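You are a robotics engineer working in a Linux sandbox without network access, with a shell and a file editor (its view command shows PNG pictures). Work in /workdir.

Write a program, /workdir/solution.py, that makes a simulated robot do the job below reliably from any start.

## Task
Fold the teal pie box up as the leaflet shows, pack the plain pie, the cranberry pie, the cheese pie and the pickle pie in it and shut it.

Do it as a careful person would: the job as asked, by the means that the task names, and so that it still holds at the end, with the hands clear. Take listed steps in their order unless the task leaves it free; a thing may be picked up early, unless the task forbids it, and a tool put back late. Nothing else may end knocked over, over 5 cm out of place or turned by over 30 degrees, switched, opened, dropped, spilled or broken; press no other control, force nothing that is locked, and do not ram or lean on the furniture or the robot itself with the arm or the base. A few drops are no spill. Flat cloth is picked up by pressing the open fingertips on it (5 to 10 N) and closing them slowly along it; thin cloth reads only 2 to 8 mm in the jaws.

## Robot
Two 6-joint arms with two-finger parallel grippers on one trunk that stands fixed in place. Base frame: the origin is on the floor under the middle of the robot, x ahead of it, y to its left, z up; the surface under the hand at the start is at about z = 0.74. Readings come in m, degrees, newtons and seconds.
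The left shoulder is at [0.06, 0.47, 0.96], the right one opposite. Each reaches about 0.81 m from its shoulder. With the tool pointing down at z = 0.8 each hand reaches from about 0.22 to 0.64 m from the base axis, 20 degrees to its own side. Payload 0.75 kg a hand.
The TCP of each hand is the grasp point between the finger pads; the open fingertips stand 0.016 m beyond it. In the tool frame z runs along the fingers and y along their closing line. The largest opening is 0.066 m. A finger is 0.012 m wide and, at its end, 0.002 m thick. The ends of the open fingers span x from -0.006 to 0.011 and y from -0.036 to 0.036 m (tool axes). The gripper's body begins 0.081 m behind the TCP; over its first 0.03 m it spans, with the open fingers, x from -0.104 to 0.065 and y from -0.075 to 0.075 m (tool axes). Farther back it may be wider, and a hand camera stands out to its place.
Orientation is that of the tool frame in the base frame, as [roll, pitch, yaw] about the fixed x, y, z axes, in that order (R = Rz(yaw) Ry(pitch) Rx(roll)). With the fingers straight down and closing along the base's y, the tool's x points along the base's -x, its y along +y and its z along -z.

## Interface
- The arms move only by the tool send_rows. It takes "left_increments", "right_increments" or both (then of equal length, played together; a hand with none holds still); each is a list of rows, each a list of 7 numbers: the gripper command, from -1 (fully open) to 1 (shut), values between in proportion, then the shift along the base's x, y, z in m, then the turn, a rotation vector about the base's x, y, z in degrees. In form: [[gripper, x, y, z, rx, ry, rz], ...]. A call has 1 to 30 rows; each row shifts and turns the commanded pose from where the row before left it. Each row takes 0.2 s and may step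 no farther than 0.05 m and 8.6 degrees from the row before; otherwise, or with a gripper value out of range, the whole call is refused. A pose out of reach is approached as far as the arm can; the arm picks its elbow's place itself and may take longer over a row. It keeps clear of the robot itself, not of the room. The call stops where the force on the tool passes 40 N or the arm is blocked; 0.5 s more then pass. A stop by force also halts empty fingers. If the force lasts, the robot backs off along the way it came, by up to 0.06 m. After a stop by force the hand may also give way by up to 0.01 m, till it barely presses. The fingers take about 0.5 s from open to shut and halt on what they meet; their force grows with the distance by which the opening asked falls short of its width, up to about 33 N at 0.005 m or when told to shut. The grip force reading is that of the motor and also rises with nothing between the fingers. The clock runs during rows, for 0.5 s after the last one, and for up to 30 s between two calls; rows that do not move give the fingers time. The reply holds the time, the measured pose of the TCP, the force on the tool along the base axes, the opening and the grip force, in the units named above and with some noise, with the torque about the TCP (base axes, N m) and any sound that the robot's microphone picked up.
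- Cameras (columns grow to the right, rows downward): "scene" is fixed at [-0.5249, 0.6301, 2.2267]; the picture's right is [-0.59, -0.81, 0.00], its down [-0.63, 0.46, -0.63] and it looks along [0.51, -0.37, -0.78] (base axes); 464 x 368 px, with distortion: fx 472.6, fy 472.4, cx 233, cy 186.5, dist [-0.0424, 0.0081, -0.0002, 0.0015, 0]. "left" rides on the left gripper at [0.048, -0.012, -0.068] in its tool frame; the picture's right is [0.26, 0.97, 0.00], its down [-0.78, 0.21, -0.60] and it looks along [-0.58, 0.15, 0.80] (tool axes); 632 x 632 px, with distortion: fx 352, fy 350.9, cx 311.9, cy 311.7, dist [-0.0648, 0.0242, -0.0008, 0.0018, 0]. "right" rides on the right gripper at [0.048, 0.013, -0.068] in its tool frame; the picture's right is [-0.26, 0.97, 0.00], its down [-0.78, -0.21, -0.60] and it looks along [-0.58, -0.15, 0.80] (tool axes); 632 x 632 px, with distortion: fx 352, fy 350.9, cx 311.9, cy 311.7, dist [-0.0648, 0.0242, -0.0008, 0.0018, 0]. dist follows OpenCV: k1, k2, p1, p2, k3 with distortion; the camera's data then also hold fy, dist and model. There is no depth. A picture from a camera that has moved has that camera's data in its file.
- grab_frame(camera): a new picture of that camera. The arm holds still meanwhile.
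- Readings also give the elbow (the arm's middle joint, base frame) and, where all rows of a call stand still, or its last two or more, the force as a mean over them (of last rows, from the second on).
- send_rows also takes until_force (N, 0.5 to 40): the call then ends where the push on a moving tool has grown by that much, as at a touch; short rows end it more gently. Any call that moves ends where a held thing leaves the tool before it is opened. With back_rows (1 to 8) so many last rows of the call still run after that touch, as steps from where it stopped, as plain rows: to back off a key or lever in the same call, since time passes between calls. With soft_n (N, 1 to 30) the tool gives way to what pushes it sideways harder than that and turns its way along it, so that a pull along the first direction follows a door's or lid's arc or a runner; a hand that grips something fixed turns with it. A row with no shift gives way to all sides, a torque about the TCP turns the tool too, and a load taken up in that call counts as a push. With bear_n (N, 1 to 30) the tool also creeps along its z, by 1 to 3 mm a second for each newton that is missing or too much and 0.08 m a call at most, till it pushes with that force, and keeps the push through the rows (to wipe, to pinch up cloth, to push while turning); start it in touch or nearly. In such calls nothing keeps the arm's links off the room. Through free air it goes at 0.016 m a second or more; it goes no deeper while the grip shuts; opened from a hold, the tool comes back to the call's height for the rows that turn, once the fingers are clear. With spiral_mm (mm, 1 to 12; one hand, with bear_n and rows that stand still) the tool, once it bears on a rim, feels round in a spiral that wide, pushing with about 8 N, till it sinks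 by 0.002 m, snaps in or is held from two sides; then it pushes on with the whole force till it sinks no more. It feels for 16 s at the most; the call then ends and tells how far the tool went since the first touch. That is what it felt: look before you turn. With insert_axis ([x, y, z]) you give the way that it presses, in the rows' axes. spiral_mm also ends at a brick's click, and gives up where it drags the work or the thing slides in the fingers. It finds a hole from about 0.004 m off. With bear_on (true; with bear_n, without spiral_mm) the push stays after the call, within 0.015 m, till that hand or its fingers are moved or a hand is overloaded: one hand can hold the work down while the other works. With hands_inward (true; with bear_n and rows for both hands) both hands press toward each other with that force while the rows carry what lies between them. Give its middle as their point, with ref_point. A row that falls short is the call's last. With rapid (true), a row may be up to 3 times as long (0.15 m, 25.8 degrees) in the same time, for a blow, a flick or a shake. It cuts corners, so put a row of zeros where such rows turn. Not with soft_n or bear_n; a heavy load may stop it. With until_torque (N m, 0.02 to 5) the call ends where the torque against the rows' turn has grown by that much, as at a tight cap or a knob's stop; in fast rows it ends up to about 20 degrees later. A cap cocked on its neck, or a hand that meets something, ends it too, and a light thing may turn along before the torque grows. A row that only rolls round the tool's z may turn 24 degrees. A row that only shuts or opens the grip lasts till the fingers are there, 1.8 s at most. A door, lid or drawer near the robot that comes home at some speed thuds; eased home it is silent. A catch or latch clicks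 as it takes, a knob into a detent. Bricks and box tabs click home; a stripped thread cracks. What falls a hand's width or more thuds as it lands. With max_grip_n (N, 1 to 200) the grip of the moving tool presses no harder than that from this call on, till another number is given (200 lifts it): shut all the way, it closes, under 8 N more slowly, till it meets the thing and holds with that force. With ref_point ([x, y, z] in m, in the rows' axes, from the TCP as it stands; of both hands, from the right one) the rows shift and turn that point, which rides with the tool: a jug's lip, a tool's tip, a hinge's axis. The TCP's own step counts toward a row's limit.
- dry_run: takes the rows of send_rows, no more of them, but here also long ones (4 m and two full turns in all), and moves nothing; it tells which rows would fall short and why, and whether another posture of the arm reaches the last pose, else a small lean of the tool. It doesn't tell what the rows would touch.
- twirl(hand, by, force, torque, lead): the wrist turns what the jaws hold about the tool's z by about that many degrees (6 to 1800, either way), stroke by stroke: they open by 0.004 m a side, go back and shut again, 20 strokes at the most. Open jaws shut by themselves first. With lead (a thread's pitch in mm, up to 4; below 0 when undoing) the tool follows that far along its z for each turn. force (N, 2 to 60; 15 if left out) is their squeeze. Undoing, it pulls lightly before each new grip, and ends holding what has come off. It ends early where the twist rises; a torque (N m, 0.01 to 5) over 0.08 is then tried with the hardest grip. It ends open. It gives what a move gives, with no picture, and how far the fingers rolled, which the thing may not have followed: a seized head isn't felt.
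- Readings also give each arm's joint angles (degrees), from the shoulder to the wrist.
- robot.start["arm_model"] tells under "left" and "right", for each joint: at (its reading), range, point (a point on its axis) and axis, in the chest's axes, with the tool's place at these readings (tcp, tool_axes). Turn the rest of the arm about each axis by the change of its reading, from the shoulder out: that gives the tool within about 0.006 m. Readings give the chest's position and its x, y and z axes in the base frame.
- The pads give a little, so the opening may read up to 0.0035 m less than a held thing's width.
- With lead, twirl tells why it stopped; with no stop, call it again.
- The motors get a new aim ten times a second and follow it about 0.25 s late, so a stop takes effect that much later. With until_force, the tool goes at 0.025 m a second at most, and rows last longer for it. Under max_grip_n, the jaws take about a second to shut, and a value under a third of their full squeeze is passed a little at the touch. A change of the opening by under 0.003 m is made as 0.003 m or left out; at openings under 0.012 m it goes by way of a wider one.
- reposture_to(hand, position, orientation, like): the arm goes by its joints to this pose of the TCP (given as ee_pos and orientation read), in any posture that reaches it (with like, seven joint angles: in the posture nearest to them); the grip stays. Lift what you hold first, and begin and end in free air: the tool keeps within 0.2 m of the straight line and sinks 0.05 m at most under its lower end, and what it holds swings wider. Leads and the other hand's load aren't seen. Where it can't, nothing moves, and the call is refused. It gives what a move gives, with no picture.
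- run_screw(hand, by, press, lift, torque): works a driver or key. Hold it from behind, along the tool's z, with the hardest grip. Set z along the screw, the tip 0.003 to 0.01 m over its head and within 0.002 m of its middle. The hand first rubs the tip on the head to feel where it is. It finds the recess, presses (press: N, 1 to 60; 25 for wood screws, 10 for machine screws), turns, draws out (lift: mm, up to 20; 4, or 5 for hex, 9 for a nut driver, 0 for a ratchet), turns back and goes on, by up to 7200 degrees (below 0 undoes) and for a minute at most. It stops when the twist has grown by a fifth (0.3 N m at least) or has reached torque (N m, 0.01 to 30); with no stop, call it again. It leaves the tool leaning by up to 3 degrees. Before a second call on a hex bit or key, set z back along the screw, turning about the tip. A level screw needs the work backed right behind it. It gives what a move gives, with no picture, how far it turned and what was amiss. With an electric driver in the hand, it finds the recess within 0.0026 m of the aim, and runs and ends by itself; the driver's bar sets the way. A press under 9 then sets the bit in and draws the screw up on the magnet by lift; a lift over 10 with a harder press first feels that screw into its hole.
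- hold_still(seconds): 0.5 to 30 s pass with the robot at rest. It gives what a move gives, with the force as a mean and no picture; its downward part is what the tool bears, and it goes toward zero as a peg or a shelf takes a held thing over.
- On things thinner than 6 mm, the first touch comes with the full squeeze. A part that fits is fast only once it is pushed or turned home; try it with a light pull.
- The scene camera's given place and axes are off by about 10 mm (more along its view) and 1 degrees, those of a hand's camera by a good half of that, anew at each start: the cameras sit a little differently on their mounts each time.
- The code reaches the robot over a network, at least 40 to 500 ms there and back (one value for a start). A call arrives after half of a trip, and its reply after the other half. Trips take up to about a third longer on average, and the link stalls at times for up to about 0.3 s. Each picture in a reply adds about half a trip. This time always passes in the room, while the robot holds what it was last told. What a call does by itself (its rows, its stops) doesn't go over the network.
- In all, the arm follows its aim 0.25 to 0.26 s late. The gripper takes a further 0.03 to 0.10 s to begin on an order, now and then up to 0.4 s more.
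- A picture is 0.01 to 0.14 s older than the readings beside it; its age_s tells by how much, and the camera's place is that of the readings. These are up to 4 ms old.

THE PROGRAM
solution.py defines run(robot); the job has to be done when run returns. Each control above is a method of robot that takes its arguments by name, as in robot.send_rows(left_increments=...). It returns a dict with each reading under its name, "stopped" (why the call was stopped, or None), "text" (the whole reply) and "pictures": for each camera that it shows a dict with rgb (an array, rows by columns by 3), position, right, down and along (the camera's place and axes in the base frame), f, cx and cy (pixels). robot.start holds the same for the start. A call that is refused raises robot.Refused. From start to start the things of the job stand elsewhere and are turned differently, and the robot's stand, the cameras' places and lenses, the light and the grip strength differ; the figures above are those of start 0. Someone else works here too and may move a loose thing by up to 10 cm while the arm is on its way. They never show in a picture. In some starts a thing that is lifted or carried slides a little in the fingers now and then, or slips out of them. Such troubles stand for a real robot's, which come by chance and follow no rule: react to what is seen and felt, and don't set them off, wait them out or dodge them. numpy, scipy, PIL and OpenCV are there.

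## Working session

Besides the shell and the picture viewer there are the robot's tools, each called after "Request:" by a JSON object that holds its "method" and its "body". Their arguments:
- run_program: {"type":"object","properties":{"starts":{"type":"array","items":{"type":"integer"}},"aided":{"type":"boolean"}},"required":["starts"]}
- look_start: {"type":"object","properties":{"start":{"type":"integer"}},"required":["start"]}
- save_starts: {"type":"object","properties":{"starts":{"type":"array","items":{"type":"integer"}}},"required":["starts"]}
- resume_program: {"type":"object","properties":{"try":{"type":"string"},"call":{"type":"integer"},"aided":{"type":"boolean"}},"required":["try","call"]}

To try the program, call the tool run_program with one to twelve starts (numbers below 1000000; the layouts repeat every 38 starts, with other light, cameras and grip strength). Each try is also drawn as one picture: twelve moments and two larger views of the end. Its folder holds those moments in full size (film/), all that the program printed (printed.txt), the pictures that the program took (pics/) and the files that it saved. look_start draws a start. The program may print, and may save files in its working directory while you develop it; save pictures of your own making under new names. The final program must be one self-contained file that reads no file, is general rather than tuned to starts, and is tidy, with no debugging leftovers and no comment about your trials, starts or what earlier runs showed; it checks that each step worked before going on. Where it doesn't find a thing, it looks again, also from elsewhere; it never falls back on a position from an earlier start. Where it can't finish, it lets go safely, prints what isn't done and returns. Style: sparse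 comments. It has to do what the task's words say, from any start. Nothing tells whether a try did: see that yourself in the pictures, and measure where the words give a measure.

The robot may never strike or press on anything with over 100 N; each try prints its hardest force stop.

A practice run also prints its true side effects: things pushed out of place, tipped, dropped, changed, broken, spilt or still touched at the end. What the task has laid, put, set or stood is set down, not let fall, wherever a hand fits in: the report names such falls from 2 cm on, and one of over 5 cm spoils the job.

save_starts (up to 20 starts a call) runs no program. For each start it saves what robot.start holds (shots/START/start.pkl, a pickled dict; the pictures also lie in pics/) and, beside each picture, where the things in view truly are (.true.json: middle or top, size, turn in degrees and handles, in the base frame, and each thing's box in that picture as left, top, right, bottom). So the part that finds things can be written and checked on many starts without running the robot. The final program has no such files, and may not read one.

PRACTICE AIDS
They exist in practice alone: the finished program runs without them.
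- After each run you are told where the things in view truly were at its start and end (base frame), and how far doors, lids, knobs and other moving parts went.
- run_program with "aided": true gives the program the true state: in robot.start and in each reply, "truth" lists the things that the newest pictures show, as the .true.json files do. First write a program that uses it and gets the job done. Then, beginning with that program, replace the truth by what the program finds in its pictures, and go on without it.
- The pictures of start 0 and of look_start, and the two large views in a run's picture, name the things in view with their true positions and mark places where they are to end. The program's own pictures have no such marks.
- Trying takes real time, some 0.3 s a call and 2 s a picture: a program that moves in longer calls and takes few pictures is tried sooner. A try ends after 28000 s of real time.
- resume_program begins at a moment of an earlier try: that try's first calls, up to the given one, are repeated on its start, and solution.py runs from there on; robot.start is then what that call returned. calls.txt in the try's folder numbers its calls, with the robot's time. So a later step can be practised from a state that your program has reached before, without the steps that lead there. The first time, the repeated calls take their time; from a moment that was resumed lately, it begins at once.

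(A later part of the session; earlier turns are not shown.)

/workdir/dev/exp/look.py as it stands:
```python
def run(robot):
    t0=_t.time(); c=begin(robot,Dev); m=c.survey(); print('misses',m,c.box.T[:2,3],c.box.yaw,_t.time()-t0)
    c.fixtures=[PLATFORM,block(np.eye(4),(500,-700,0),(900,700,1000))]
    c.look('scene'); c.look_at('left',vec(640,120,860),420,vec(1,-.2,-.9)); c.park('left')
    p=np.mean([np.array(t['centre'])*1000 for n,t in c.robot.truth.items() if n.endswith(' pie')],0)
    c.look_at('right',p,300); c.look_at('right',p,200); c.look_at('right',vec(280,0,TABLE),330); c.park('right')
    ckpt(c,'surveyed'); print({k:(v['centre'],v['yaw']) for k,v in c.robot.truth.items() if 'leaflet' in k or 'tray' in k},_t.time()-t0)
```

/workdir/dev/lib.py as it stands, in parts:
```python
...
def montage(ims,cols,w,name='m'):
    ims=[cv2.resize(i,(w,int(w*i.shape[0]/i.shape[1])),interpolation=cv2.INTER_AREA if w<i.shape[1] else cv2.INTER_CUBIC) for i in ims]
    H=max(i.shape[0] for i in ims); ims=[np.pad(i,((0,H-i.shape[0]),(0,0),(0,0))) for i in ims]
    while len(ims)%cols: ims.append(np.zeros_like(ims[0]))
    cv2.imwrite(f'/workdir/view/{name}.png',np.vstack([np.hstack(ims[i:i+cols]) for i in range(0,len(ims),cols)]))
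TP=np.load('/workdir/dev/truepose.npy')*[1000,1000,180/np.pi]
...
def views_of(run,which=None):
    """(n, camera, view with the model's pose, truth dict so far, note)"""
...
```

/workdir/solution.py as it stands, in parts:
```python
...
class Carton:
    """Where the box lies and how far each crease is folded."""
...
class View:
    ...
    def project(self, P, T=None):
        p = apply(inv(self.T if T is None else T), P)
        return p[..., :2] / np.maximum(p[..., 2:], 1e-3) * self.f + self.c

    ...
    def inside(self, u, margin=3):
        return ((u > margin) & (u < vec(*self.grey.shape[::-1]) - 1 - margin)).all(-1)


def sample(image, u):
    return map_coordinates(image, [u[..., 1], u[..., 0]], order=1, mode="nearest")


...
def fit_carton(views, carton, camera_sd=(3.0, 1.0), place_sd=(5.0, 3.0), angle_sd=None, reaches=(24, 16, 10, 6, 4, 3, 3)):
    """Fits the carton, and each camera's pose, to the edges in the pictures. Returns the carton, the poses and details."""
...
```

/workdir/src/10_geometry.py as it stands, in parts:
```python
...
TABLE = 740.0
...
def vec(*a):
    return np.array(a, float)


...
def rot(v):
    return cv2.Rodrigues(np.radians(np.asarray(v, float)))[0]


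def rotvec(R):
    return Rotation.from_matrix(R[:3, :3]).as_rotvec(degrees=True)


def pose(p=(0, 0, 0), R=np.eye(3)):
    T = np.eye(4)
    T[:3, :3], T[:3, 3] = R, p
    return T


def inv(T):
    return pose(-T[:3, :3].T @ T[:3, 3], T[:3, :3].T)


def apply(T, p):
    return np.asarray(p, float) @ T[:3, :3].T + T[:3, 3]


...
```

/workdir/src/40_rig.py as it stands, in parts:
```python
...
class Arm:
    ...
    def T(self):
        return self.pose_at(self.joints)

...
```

Request:
{"method": "run_program", "body": {"starts": [7,8,22,24,27,31], "aided": true}}

```text
start 7: the program ran to its end; ended at 109 s after 42 calls; force stops 0; side effects: none; picture: runs/055_start7/film.png
truly, at the start (base frame, m): teal pie box middle [0.349, 0.091, 0.741], turned -19.0 degrees; plain pie middle [0.41, -0.274, 0.76], turned 152.0 degrees; teal pie box inside top [0.35, 0.093, 0.743], turned -19.0 degrees; cranberry pie middle [0.332, -0.233, 0.76], turned -168.0 degrees; cheese pie middle [0.369, -0.352, 0.76], turned -128.0 degrees; pickle pie middle [0.291, -0.311, 0.76], turned -88.0 degrees; teal pie box front wall middle [0.311, -0.017, 0.741], turned to -0.0 degrees (shut 90.0, open 0.0); teal pie box wall top middle [0.302, -0.041, 0.741], turned to 0.0 degrees (shut 90.0, open 0.0); teal pie box right front ear middle [0.413, -0.055, 0.741], turned to -0.0 degrees (shut 90.0, open 0.0); teal pie box right side middle [0.452, 0.055, 0.741], turned to 0.0 degrees (shut 90.0, open 0.0); teal pie box inner wall middle [0.294, -0.065, 0.741], turned to 0.0 degrees (shut 90.0, open 0.0); teal pie box left front ear middle [0.207, 0.017, 0.741], turned to -0.0 degrees (shut 90.0, open 0.0); teal pie box left side middle [0.246, 0.128, 0.741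], turned to 0.0 degrees (shut 90.0, open 0.0); teal pie box back wall middle [0.387, 0.199, 0.741], turned to -0.0 degrees (shut 90.0, open 0.0); pie tray middle [0.35, -0.292, 0.744], turned 152.0 degrees; teal pie box right back ear middle [0.49, 0.162, 0.741], turned to 0.0 degrees (shut 90.0, open 0.0)
truly, at the end (base frame, m): teal pie box middle [0.349, 0.091, 0.741], turned -19.0 degrees; plain pie middle [0.41, -0.274, 0.76], turned 152.0 degrees; teal pie box inside top [0.35, 0.093, 0.743], turned -19.0 degrees; cranberry pie middle [0.332, -0.233, 0.76], turned -168.0 degrees; cheese pie middle [0.369, -0.352, 0.76], turned -128.0 degrees; pickle pie middle [0.291, -0.311, 0.76], turned -88.0 degrees; teal pie box left lid wing middle [0.331, 0.338, 0.741], turned to 0.0 degrees (shut 90.0, open 0.0); teal pie box lid flap middle [0.459, 0.4, 0.741], turned to 0.0 degrees (shut 90.0, open 0.0); pie tray middle [0.35, -0.292, 0.744], turned 152.0 degrees; teal pie box lid middle [0.424, 0.302, 0.741], turned to 0.0 degrees (shut 90.0, open 0.0); teal pie box left back ear middle [0.284, 0.235, 0.741], turned to 0.0 degrees (shut 90.0, open 0.0); teal pie box right lid wing middle [0.518, 0.271, 0.741], turned to 0.0 degrees (shut 90.0, open 0.0)
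truly, parts that move: teal pie box front wall turns from 90 (shut) to 0 (open) degrees: -0 at the start, -0 to -0 on the way, -0 at the end; teal pie box wall top turns from 90 (shut) to 0 (open) degrees: 0 at the start, 0 to 0 on the way, 0 at the end; teal pie box right front ear turns from 90 (shut) to 0 (open) degrees: -0 at the start, -0 to -0 on the way, -0 at the end; teal pie box right side turns from 90 (shut) to 0 (open) degrees: 0 at the start, 0 to 0 on the way, 0 at the end; teal pie box inner wall turns from 90 (shut) to 0 (open) degrees: 0 at the start, 0 to 0 on the way, 0 at the end; teal pie box left front ear turns from 90 (shut) to 0 (open) degrees: -0 at the start, -0 to -0 on the way, -0 at the end; teal pie box left side turns from 90 (shut) to 0 (open) degrees: 0 at the start, 0 to 0 on the way, 0 at the end; teal pie box back wall turns from 90 (shut) to 0 (open) degrees: -0 at the start, -0 to -0 on the way, -0 at the end
misses [0.7 1.7 2.  1.7 1.  1.1 3.1 1.8 4.7 1.7 2.6 1.8] [353.3  90.1] -19.37440542978935 67.45462918281555
CKPT surveyed 42
{'pie tray': ([0.35, -0.292, 0.744], 152.0), 'pie box leaflet': ([0.62, 0.139, 0.873], -102.0)} 89.0999002456665

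start 8: the program ran to its end; ended at 117 s after 49 calls; force stops 0; side effects: none; picture: runs/055_start8/film.png
truly, at the start (base frame, m): teal pie box middle [0.273, 0.069, 0.741], turned 31.0 degrees; plain pie middle [0.372, -0.303, 0.76], turned 171.0 degrees; teal pie box inside top [0.273, 0.07, 0.743], turned 31.0 degrees; cranberry pie middle [0.285, -0.288, 0.76], turned -149.0 degrees; cheese pie middle [0.357, -0.39, 0.76], turned -109.0 degrees; pickle pie middle [0.27, -0.375, 0.76], turned -69.0 degrees; teal pie box front wall middle [0.332, -0.029, 0.741], turned to -0.0 degrees (shut 90.0, open 0.0); teal pie box wall top middle [0.346, -0.051, 0.741], turned to -0.0 degrees (shut 90.0, open 0.0); teal pie box left front ear middle [0.24, -0.088, 0.741], turned to 0.0 degrees (shut 90.0, open 0.0); teal pie box inner wall middle [0.359, -0.073, 0.741], turned to -0.0 degrees (shut 90.0, open 0.0); teal pie box left side middle [0.18, 0.012, 0.741], turned to 0.0 degrees (shut 90.0, open 0.0); teal pie box right front ear middle [0.427, 0.025, 0.741], turned to -0.0 degrees (shut 90.0, open 0.0); teal pie box right side middle [0.367, 0.125, 0.741], turned to -0.0 degrees (shut 90.0, open 0.0); teal pie box back wall middle [0.214, 0.166, 0.741], turned to -0.0 degrees (shut 90.0, open 0.0); pie tray middle [0.321, -0.339, 0.744], turned 171.0 degrees; teal pie box right back ear middle [0.308, 0.222, 0.741], turned to 0.0 degrees (shut 90.0, open 0.0)
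truly, at the end (base frame, m): teal pie box middle [0.273, 0.069, 0.741], turned 31.0 degrees; plain pie middle [0.372, -0.303, 0.76], turned 171.0 degrees; teal pie box inside top [0.273, 0.07, 0.743], turned 31.0 degrees; cranberry pie middle [0.285, -0.288, 0.76], turned -149.0 degrees; cheese pie middle [0.357, -0.39, 0.76], turned -109.0 degrees; pickle pie middle [0.27, -0.375, 0.76], turned -69.0 degrees; pie tray middle [0.321, -0.339, 0.744], turned 171.0 degrees; teal pie box right lid wing middle [0.242, 0.314, 0.741], turned to 0.0 degrees (shut 90.0, open 0.0); teal pie box right back ear middle [0.308, 0.222, 0.741], turned to 0.0 degrees (shut 90.0, open 0.0)
truly, parts that move: teal pie box front wall turns from 90 (shut) to 0 (open) degrees: -0 at the start, -0 to -0 on the way, -0 at the end; teal pie box wall top turns from 90 (shut) to 0 (open) degrees: -0 at the start, -0 to -0 on the way, -0 at the end; teal pie box left front ear turns from 90 (shut) to 0 (open) degrees: 0 at the start, 0 to 0 on the way, 0 at the end; teal pie box inner wall turns from 90 (shut) to 0 (open) degrees: -0 at the start, -0 to -0 on the way, -0 at the end; teal pie box left side turns from 90 (shut) to 0 (open) degrees: 0 at the start, 0 to 0 on the way, 0 at the end; teal pie box right front ear turns from 90 (shut) to 0 (open) degrees: -0 at the start, -0 to -0 on the way, -0 at the end; teal pie box right side turns from 90 (shut) to 0 (open) degrees: -0 at the start, -0 to -0 on the way, -0 at the end; teal pie box back wall turns from 90 (shut) to 0 (open) degrees: -0 at the start, -0 to -0 on the way, -0 at the end
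misses [3.5 1.8 1.2 0.6 1.4 2.2 0.9 1.4 3.7 1.8] [278.  67.] 31.26203605737207 77.37295079231262
CKPT surveyed 49
{'pie tray': ([0.321, -0.339, 0.744], 171.0), 'pie box leaflet': ([0.622, 0.108, 0.873], -76.0)} 96.9703357219696

start 22: the program ran to its end; ended at 140 s after 58 calls; force stops 0; side effects: none; picture: runs/055_start22/film.png
truly, at the start (base frame, m): teal pie box middle [0.369, 0.179, 0.741], turned 159.0 degrees; plain pie middle [0.257, -0.305, 0.76], turned -51.0 degrees; teal pie box inside top [0.368, 0.178, 0.743], turned 159.0 degrees; cranberry pie middle [0.312, -0.373, 0.76], turned -11.0 degrees; cheese pie middle [0.326, -0.25, 0.76], turned 29.0 degrees; pickle pie middle [0.381, -0.318, 0.76], turned 69.0 degrees; teal pie box lid middle [0.287, -0.029, 0.741], turned to 0.0 degrees (shut 90.0, open 0.0); teal pie box right lid wing middle [0.193, 0.005, 0.741], turned to 0.0 degrees (shut 90.0, open 0.0); teal pie box back wall middle [0.327, 0.073, 0.741], turned to -0.0 degrees (shut 90.0, open 0.0); teal pie box left lid wing middle [0.378, -0.068, 0.741], turned to 0.0 degrees (shut 90.0, open 0.0); teal pie box lid flap middle [0.249, -0.126, 0.741], turned to 0.0 degrees (shut 90.0, open 0.0); teal pie box right back ear middle [0.226, 0.113, 0.741], turned to 0.0 degrees (shut 90.0, open 0.0); teal pie box left back ear middle [0.428, 0.034, 0.741], turned to 0.0 degrees (shut 90.0, open 0.0); pie tray middle [0.319, -0.312, 0.744], turned -51.0 degrees; teal pie box right side middle [0.267, 0.219, 0.741], turned to 0.0 degrees (shut 90.0, open 0.0); teal pie box left side middle [0.47, 0.139, 0.741], turned to 0.0 degrees (shut 90.0, open 0.0)
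truly, at the end (base frame, m): teal pie box middle [0.369, 0.179, 0.741], turned 159.0 degrees; plain pie middle [0.257, -0.305, 0.76], turned -51.0 degrees; cranberry pie middle [0.312, -0.373, 0.76], turned -11.0 degrees; cheese pie middle [0.326, -0.25, 0.76], turned 29.0 degrees; pickle pie middle [0.381, -0.318, 0.76], turned 69.0 degrees; teal pie box right front ear middle [0.31, 0.328, 0.741], turned to -0.0 degrees (shut 90.0, open 0.0); teal pie box inner wall middle [0.429, 0.334, 0.741], turned to 0.0 degrees (shut 90.0, open 0.0); pie tray middle [0.319, -0.312, 0.744], turned -51.0 degrees; teal pie box wall top middle [0.42, 0.31, 0.741], turned to -0.0 degrees (shut 90.0, open 0.0); teal pie box front wall middle [0.41, 0.286, 0.741], turned to -0.0 degrees (shut 90.0, open 0.0); teal pie box right side middle [0.267, 0.219, 0.741], turned to 0.0 degrees (shut 90.0, open 0.0)
truly, parts that move: teal pie box lid turns from 90 (shut) to 0 (open) degrees: 0 at the start, 0 to 0 on the way, 0 at the end; teal pie box right lid wing turns from 90 (shut) to 0 (open) degrees: 0 at the start, 0 to 0 on the way, 0 at the end; teal pie box back wall turns from 90 (shut) to 0 (open) degrees: -0 at the start, -0 to -0 on the way, -0 at the end; teal pie box left lid wing turns from 90 (shut) to 0 (open) degrees: 0 at the start, 0 to 0 on the way, 0 at the end; teal pie box lid flap turns from 90 (shut) to 0 (open) degrees: 0 at the start, 0 to 0 on the way, 0 at the end; teal pie box right back ear turns from 90 (shut) to 0 (open) degrees: 0 at the start, 0 to 0 on the way, 0 at the end; teal pie box left back ear turns from 90 (shut) to 0 (open) degrees: 0 at the start, 0 to 0 on the way, 0 at the end; teal pie box right side turns from 90 (shut) to 0 (open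) degrees: 0 at the start, 0 to 0 on the way, 0 at the end
misses [1.3 1.1 1.1 1.1 2.3 0.7 1.4 1.  1.6 1.6 2.2] [367.6 180.2] 159.036830095977 84.58261179924011
CKPT surveyed 58
{'pie tray': ([0.319, -0.312, 0.744], -51.0), 'pie box leaflet': ([0.645, 0.168, 0.873], -81.0)} 108.28157496452332

start 24: the program ran to its end; ended at 121 s after 51 calls; force stops 0; side effects: none; picture: runs/055_start24/film.png
truly, at the start (base frame, m): teal pie box middle [0.322, 0.184, 0.741], turned -7.0 degrees; plain pie middle [0.42, -0.18, 0.76], turned 100.0 degrees; teal pie box inside top [0.323, 0.185, 0.743], turned -7.0 degrees; cranberry pie middle [0.405, -0.093, 0.76], turned 140.0 degrees; cheese pie middle [0.333, -0.195, 0.76], turned 180.0 degrees; pickle pie middle [0.318, -0.108, 0.76], turned -140.0 degrees; teal pie box front wall middle [0.309, 0.07, 0.741], turned to -0.0 degrees (shut 90.0, open 0.0); teal pie box wall top middle [0.306, 0.044, 0.741], turned to -0.0 degrees (shut 90.0, open 0.0); teal pie box right side middle [0.431, 0.17, 0.741], turned to 0.0 degrees (shut 90.0, open 0.0); teal pie box right front ear middle [0.417, 0.055, 0.741], turned to -0.0 degrees (shut 90.0, open 0.0); teal pie box inner wall middle [0.303, 0.019, 0.741], turned to 0.0 degrees (shut 90.0, open 0.0); teal pie box left side middle [0.214, 0.197, 0.741], turned to 0.0 degrees (shut 90.0, open 0.0); teal pie box left front ear middle [0.2, 0.081, 0.741], turned to -0.0 degrees (shut 90.0, open 0.0); pie tray middle [0.369, -0.144, 0.744], turned 100.0 degrees; teal pie box back wall middle [0.336, 0.297, 0.741], turned to -0.0 degrees (shut 90.0, open 0.0); teal pie box right back ear middle [0.444, 0.283, 0.741], turned to 0.0 degrees (shut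 90.0, open 0.0)
truly, at the end (base frame, m): teal pie box middle [0.322, 0.184, 0.741], turned -7.0 degrees; plain pie middle [0.42, -0.18, 0.76], turned 100.0 degrees; teal pie box inside top [0.323, 0.185, 0.743], turned -7.0 degrees; cranberry pie middle [0.405, -0.093, 0.76], turned 140.0 degrees; cheese pie middle [0.333, -0.195, 0.76], turned 180.0 degrees; teal pie box lid flap middle [0.362, 0.509, 0.741], turned to 0.0 degrees (shut 90.0, open 0.0); teal pie box lid middle [0.349, 0.405, 0.741], turned to 0.0 degrees (shut 90.0, open 0.0); teal pie box left lid wing middle [0.251, 0.42, 0.741], turned to 0.0 degrees (shut 90.0, open 0.0); teal pie box right lid wing middle [0.448, 0.396, 0.741], turned to 0.0 degrees (shut 90.0, open 0.0); teal pie box back wall middle [0.336, 0.297, 0.741], turned to -0.0 degrees (shut 90.0, open 0.0); teal pie box left back ear middle [0.228, 0.31, 0.741], turned to 0.0 degrees (shut 90.0, open 0.0); teal pie box right back ear middle [0.444, 0.283, 0.741], turned to 0.0 degrees (shut 90.0, open 0.0)
truly, parts that move: teal pie box front wall turns from 90 (shut) to 0 (open) degrees: -0 at the start, -0 to -0 on the way, -0 at the end; teal pie box wall top turns from 90 (shut) to 0 (open) degrees: -0 at the start, -0 to -0 on the way, -0 at the end; teal pie box right side turns from 90 (shut) to 0 (open) degrees: 0 at the start, 0 to 0 on the way, 0 at the end; teal pie box right front ear turns from 90 (shut) to 0 (open) degrees: -0 at the start, -0 to -0 on the way, -0 at the end; teal pie box inner wall turns from 90 (shut) to 0 (open) degrees: 0 at the start, 0 to 0 on the way, 0 at the end; teal pie box left side turns from 90 (shut) to 0 (open) degrees: 0 at the start, 0 to 0 on the way, 0 at the end; teal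 pie box left front ear turns from 90 (shut) to 0 (open) degrees: -0 at the start, -0 to -0 on the way, -0 at the end; teal pie box back wall turns from 90 (shut) to 0 (open) degrees: -0 at the start, -0 to -0 on the way, -0 at the end
misses [1.3 5.5 1.6 1.  1.3 0.7 2.2 1.5 2.2 1.8 2.  1.5] [315.4 184.5] -6.500644681873244 78.45374321937561
CKPT surveyed 51
{'pie tray': ([0.369, -0.144, 0.744], 100.0), 'pie box leaflet': ([0.63, 0.196, 0.873], -99.0)} 100.08331084251404

start 27: the program ran to its end; ended at 115 s after 42 calls; force stops 0; side effects: none; picture: runs/055_start27/film.png
truly, at the start (base frame, m): teal pie box middle [0.365, 0.06, 0.741], turned -12.0 degrees; plain pie middle [0.466, -0.345, 0.76], turned 100.0 degrees; teal pie box inside top [0.366, 0.062, 0.743], turned -12.0 degrees; cranberry pie middle [0.45, -0.258, 0.76], turned 140.0 degrees; cheese pie middle [0.379, -0.36, 0.76], turned -180.0 degrees; pickle pie middle [0.363, -0.274, 0.76], turned -140.0 degrees; teal pie box left front ear middle [0.235, -0.032, 0.741], turned to -0.0 degrees (shut 90.0, open 0.0); teal pie box left side middle [0.258, 0.082, 0.741], turned to 0.0 degrees (shut 90.0, open 0.0); teal pie box front wall middle [0.342, -0.052, 0.741], turned to -0.0 degrees (shut 90.0, open 0.0); teal pie box wall top middle [0.337, -0.077, 0.741], turned to 0.0 degrees (shut 90.0, open 0.0); teal pie box inner wall middle [0.332, -0.102, 0.741], turned to 0.0 degrees (shut 90.0, open 0.0); pie tray middle [0.415, -0.309, 0.744], turned 100.0 degrees; teal pie box right front ear middle [0.449, -0.076, 0.741], turned to -0.0 degrees (shut 90.0, open 0.0); teal pie box left back ear middle [0.281, 0.194, 0.741], turned to 0.0 degrees (shut 90.0,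 open 0.0); teal pie box right side middle [0.472, 0.039, 0.741], turned to 0.0 degrees (shut 90.0, open 0.0); teal pie box back wall middle [0.388, 0.172, 0.741], turned to -0.0 degrees (shut 90.0, open 0.0)
truly, at the end (base frame, m): teal pie box middle [0.365, 0.06, 0.741], turned -12.0 degrees; plain pie middle [0.466, -0.345, 0.76], turned 100.0 degrees; teal pie box inside top [0.366, 0.062, 0.743], turned -12.0 degrees; cranberry pie middle [0.45, -0.258, 0.76], turned 140.0 degrees; cheese pie middle [0.379, -0.36, 0.76], turned -180.0 degrees; pickle pie middle [0.363, -0.274, 0.76], turned -140.0 degrees; teal pie box lid flap middle [0.431, 0.382, 0.741], turned to 0.0 degrees (shut 90.0, open 0.0); pie tray middle [0.415, -0.309, 0.744], turned 100.0 degrees; teal pie box left lid wing middle [0.313, 0.302, 0.741], turned to 0.0 degrees (shut 90.0, open 0.0); teal pie box lid middle [0.41, 0.279, 0.741], turned to 0.0 degrees (shut 90.0, open 0.0)
truly, parts that move: teal pie box left front ear turns from 90 (shut) to 0 (open) degrees: -0 at the start, -0 to -0 on the way, -0 at the end; teal pie box left side turns from 90 (shut) to 0 (open) degrees: 0 at the start, 0 to 0 on the way, 0 at the end; teal pie box front wall turns from 90 (shut) to 0 (open) degrees: -0 at the start, -0 to -0 on the way, -0 at the end; teal pie box wall top turns from 90 (shut) to 0 (open) degrees: 0 at the start, 0 to 0 on the way, 0 at the end; teal pie box inner wall turns from 90 (shut) to 0 (open) degrees: 0 at the start, 0 to 0 on the way, 0 at the end; teal pie box right front ear turns from 90 (shut) to 0 (open) degrees: -0 at the start, -0 to -0 on the way, -0 at the end; teal pie box left back ear turns from 90 (shut) to 0 (open) degrees: 0 at the start, 0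 to 0 on the way, 0 at the end; teal pie box right side turns from 90 (shut) to 0 (open) degrees: 0 at the start, 0 to 0 on the way, 0 at the end
misses [1.5 1.6 0.6 2.1 1.5 1.8 2.5 1.5 1.8 1.7 2.5 2.1] [365.5  61.2] -11.150266744015909 72.9840738773346
CKPT surveyed 42
{'pie tray': ([0.415, -0.309, 0.744], 100.0), 'pie box leaflet': ([0.679, 0.113, 0.873], -100.0)} 93.52603602409363

start 31: the program ran to its end; ended at 132 s after 59 calls; force stops 0; side effects: none; picture: runs/055_start31/film.png
truly, at the start (base frame, m): teal pie box middle [0.501, 0.212, 0.741], turned 13.0 degrees; plain pie middle [0.571, -0.145, 0.76], turned -154.0 degrees; teal pie box inside top [0.501, 0.214, 0.743], turned 13.0 degrees; cranberry pie middle [0.492, -0.184, 0.76], turned -114.0 degrees; cheese pie middle [0.61, -0.224, 0.76], turned -74.0 degrees; pickle pie middle [0.531, -0.263, 0.76], turned -34.0 degrees; teal pie box left side middle [0.395, 0.187, 0.741], turned to 0.0 degrees (shut 90.0, open 0.0); teal pie box left front ear middle [0.422, 0.073, 0.741], turned to -0.0 degrees (shut 90.0, open 0.0); teal pie box left back ear middle [0.369, 0.298, 0.741], turned to 0.0 degrees (shut 90.0, open 0.0); teal pie box front wall middle [0.528, 0.101, 0.741], turned to -0.0 degrees (shut 90.0, open 0.0); teal pie box back wall middle [0.475, 0.323, 0.741], turned to -0.0 degrees (shut 90.0, open 0.0); teal pie box wall top middle [0.533, 0.076, 0.741], turned to -0.0 degrees (shut 90.0, open 0.0); teal pie box inner wall middle [0.539, 0.051, 0.741], turned to 0.0 degrees (shut 90.0, open 0.0); teal pie box left lid wing middle [0.353, 0.41, 0.741], turned to 0.0 degrees (shut 90.0, open 0.0); teal pie box right side middle [0.608, 0.237, 0.741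], turned to 0.0 degrees (shut 90.0, open 0.0); teal pie box lid middle [0.45, 0.429, 0.741], turned to 0.0 degrees (shut 90.0, open 0.0)
truly, at the end (base frame, m): teal pie box middle [0.501, 0.212, 0.741], turned 13.0 degrees; plain pie middle [0.571, -0.145, 0.76], turned -154.0 degrees; teal pie box inside top [0.501, 0.214, 0.743], turned 13.0 degrees; cranberry pie middle [0.492, -0.184, 0.76], turned -114.0 degrees; cheese pie middle [0.61, -0.224, 0.76], turned -74.0 degrees; pickle pie middle [0.531, -0.263, 0.76], turned -34.0 degrees; teal pie box left lid wing middle [0.353, 0.41, 0.741], turned to 0.0 degrees (shut 90.0, open 0.0); teal pie box lid flap middle [0.426, 0.531, 0.741], turned to 0.0 degrees (shut 90.0, open 0.0); teal pie box lid middle [0.45, 0.429, 0.741], turned to 0.0 degrees (shut 90.0, open 0.0); teal pie box left back ear middle [0.369, 0.298, 0.741], turned to 0.0 degrees (shut 90.0, open 0.0); teal pie box back wall middle [0.475, 0.323, 0.741], turned to -0.0 degrees (shut 90.0, open 0.0); teal pie box right lid wing middle [0.546, 0.455, 0.741], turned to 0.0 degrees (shut 90.0, open 0.0)
truly, parts that move: teal pie box left side turns from 90 (shut) to 0 (open) degrees: 0 at the start, 0 to 0 on the way, 0 at the end; teal pie box left front ear turns from 90 (shut) to 0 (open) degrees: -0 at the start, -0 to -0 on the way, -0 at the end; teal pie box left back ear turns from 90 (shut) to 0 (open) degrees: 0 at the start, 0 to 0 on the way, 0 at the end; teal pie box front wall turns from 90 (shut) to 0 (open) degrees: -0 at the start, -0 to -0 on the way, -0 at the end; teal pie box back wall turns from 90 (shut) to 0 (open) degrees: -0 at the start, -0 to -0 on the way, -0 at the end; teal pie box wall top turns from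 90 (shut) to 0 (open) degrees: -0 at the start, -0 to -0 on the way, -0 at the end; teal pie box inner wall turns from 90 (shut) to 0 (open) degrees: 0 at the start, 0 to 0 on the way, 0 at the end; teal pie box left lid wing turns from 90 (shut) to 0 (open) degrees: 0 at the start, 0 to 0 on the way, 0 at the end
misses [1.9 1.4 1.1 1.  1.2 0.6 1.3 0.8 0.9 0.4 0.6] [511.6 212.1] 13.486949515498786 80.60894703865051
CKPT surveyed 59
{'pie tray': ([0.551, -0.204, 0.744], -154.0)} 106.0881576538086
```

```bash
cd /workdir && cat > /tmp/t2.py <<'EOF'
exec(open('/workdir/dev/lib.py').read())
ims=[]
for s in (7,24,27,31):
    V=list(views_of(f'/workdir/runs/055_start{s}'))
    ims+=[v[2].rgb[...,::-1] for v in V[-4:]]
montage(ims,4,400)
EOF
python3 /tmp/t2.py
```

```text
(no output)
```

View /workdir/view/m.png

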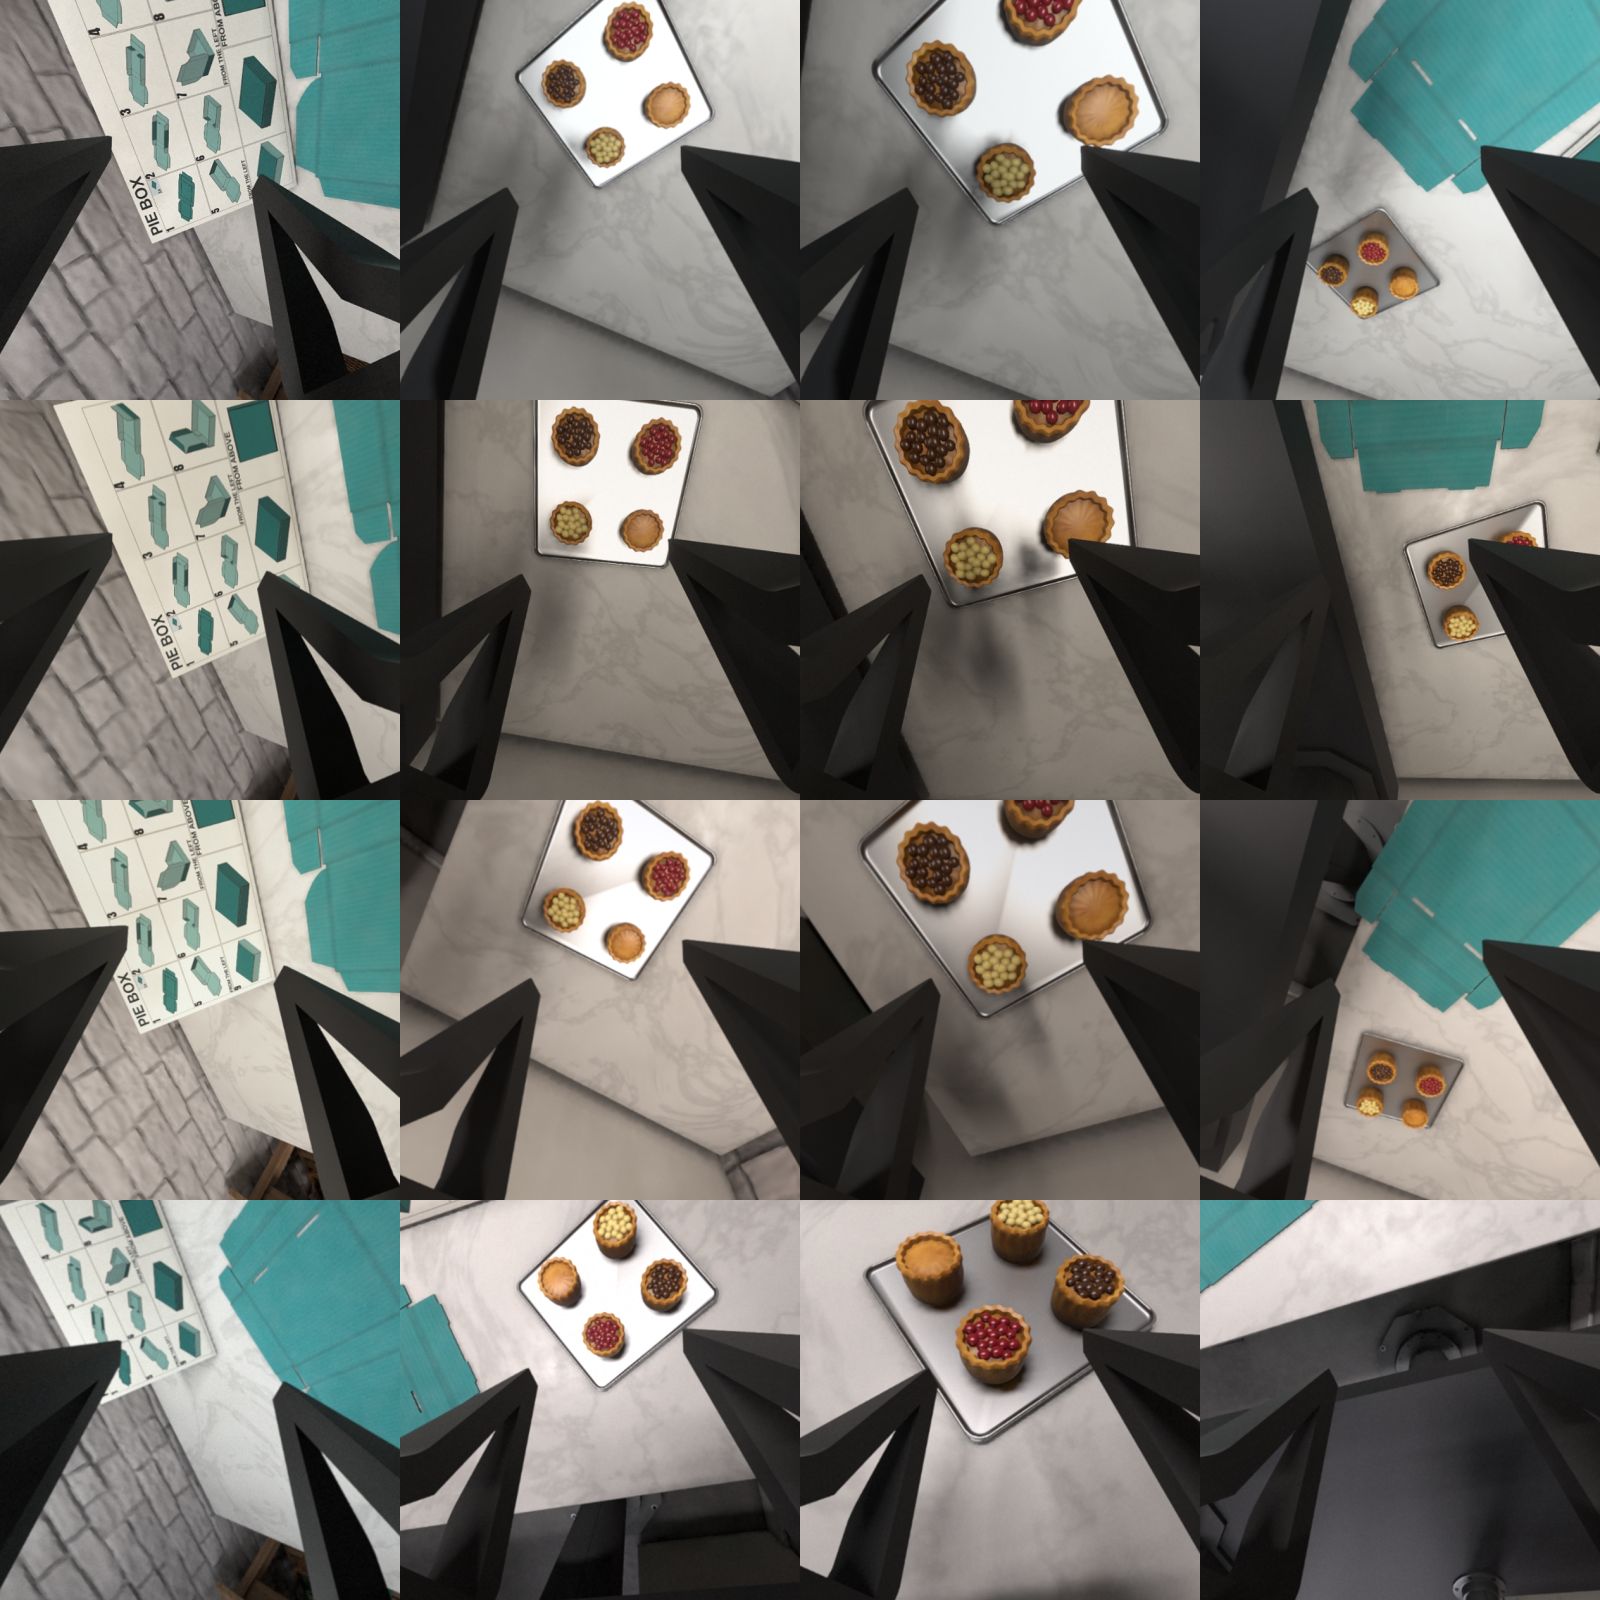

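```bash
cd /workdir && cat > /tmp/t2.py <<'EOF'
exec(open('/workdir/dev/lib.py').read())
D={}
for s in (7,8,22,24,27,31):
    V=list(views_of(f'/workdir/runs/055_start{s}')); n,h,sc,t,note=V[-5]; assert h=='scene'
    box=Carton(0,0,0); box.T=note['box'][0]
    c,(T,),info=fit_carton([sc],box,(15,2),(0.01,0.01),reaches=(12,8,5,4,3,3)); print(s,info['hits'],info['sought'],(T-sc.T)[:3,3],rotvec(T@inv(sc.T))); sc.T=T
    l=V[-1][3].get('pie box leaflet'); off=box.T[:3,3]-[*TP[s][:2],TABLE]
    D[s]=dict(scene=sc,left=V[-4][2],tray=V[-3][2],close=V[-2][2],edge=V[-1][2],truth=V[-1][3],off=off,box=box.T,L=None if l is None else pose(vec(*l['centre'][:2],0)*1000+off+Z*TABLE,rot(Z*(l['yaw']+90))))
pickle.dump({s:{k:(v.__dict__|{'arm':None} if isinstance(v,View) else v) for k,v in d.items()} for s,d in D.items()},open('/tmp/D.pkl','wb'))
def rect(v,L,d,lean,step=3,what=None):
    a,b=np.meshgrid(np.arange(230,-230,-step),np.arange(330,-20,-step)); P=apply(L@pose((d,0,0),rot(Y*lean)),np.stack([0*a,a,b],-1))
    u=v.project(P); ok=v.inside(u)&(sample(v.hidden,u)==0)
    return (sample(v.teal,u).clip(0,.4),ok) if what is None else cv2.remap(v.rgb[...,::-1],*np.moveaxis(u.astype(np.float32),-1,0),cv2.INTER_LINEAR)
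best=[]
for d in range(-105,-70,3):
  for lean in range(20,38,2):
    R=[rect(D[s][k],D[s]['L'],d,lean) for s in (7,8,22,24,27) for k in ('scene','left')]
    A=np.array([r[0] for r in R]); M=np.array([r[1] for r in R])*1.0; m=(A*M).sum(0)/(M.sum(0)+1e-6)
    best.append((((A-m)**2*M)[:,:105].sum()/M[:,:105].sum(),d,lean))
print(sorted(best)[:4]); _,d,lean=min(best)
R=[rect(D[s][k],D[s]['L'],d,lean,1) for s in (7,8,22,24,27) for k in ('scene','left')]
A=np.array([r[0] for r in R]); M=np.array([r[1] for r in R])*1.0; m=(A*M).sum(0)/(M.sum(0)+1e-6)
n,lab,st,ce=cv2.connectedComponentsWithStats((m>0.14).astype(np.uint8))
for i in range(1,n):
    if st[i,4]>300: print(round(230-ce[i,0]),round(330-ce[i,1]),st[i,2:],m[lab==i].mean().round(2))
montage([rect(D[27]['scene'],D[27]['L'],d,lean,1,1),rect(D[24]['left'],D[24]['L'],d,lean,1,1),cv2.cvtColor((m*600).astype(np.uint8),8)],3,460)
EOF
python3 /tmp/t2.py
```

```text
7 301 308 [-2.48  4.2   3.26] [ 0.04 -0.18  0.92]
8 202 359 [-0.97 -2.1   1.53] [-0.81  0.15  0.17]
22 162 325 [-3.31  5.06  4.71] [-0.26  0.    0.46]
24 199 201 [-3.68 -0.34  6.15] [-0.36  0.04  0.65]
27 358 502 [ 0.99 -3.04  1.37] [ 0.51 -0.88 -0.65]
31 396 483 [-2.6   7.75  9.67] [ 0.19 -0.04  0.12]
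[(np.float64(0.0006305077007786971), -102, 30), (np.float64(0.0006385086864849249), -105, 30), (np.float64(0.0006776975101074267), -99, 28), (np.float64(0.000678788093919548), -96, 28)]
-149 234 [  86   36 1706] 0.19
54 234 [  81   34 1533] 0.2
-46 234 [  80   35 1386] 0.19
154 224 [  87   41 2045] 0.35
-141 142 [  56   67 2026] 0.19
-43 143 [  56   56 1691] 0.18
153 148 [  83   45 1904] 0.2
54 147 [  84   36 1711] 0.2
28 58 [ 110   72 5146] 0.36
-123 54 [  76   67 4893] 0.36
154 58 [  85   56 3156] 0.31
103 -13 [ 80  17 904] 0.17
```

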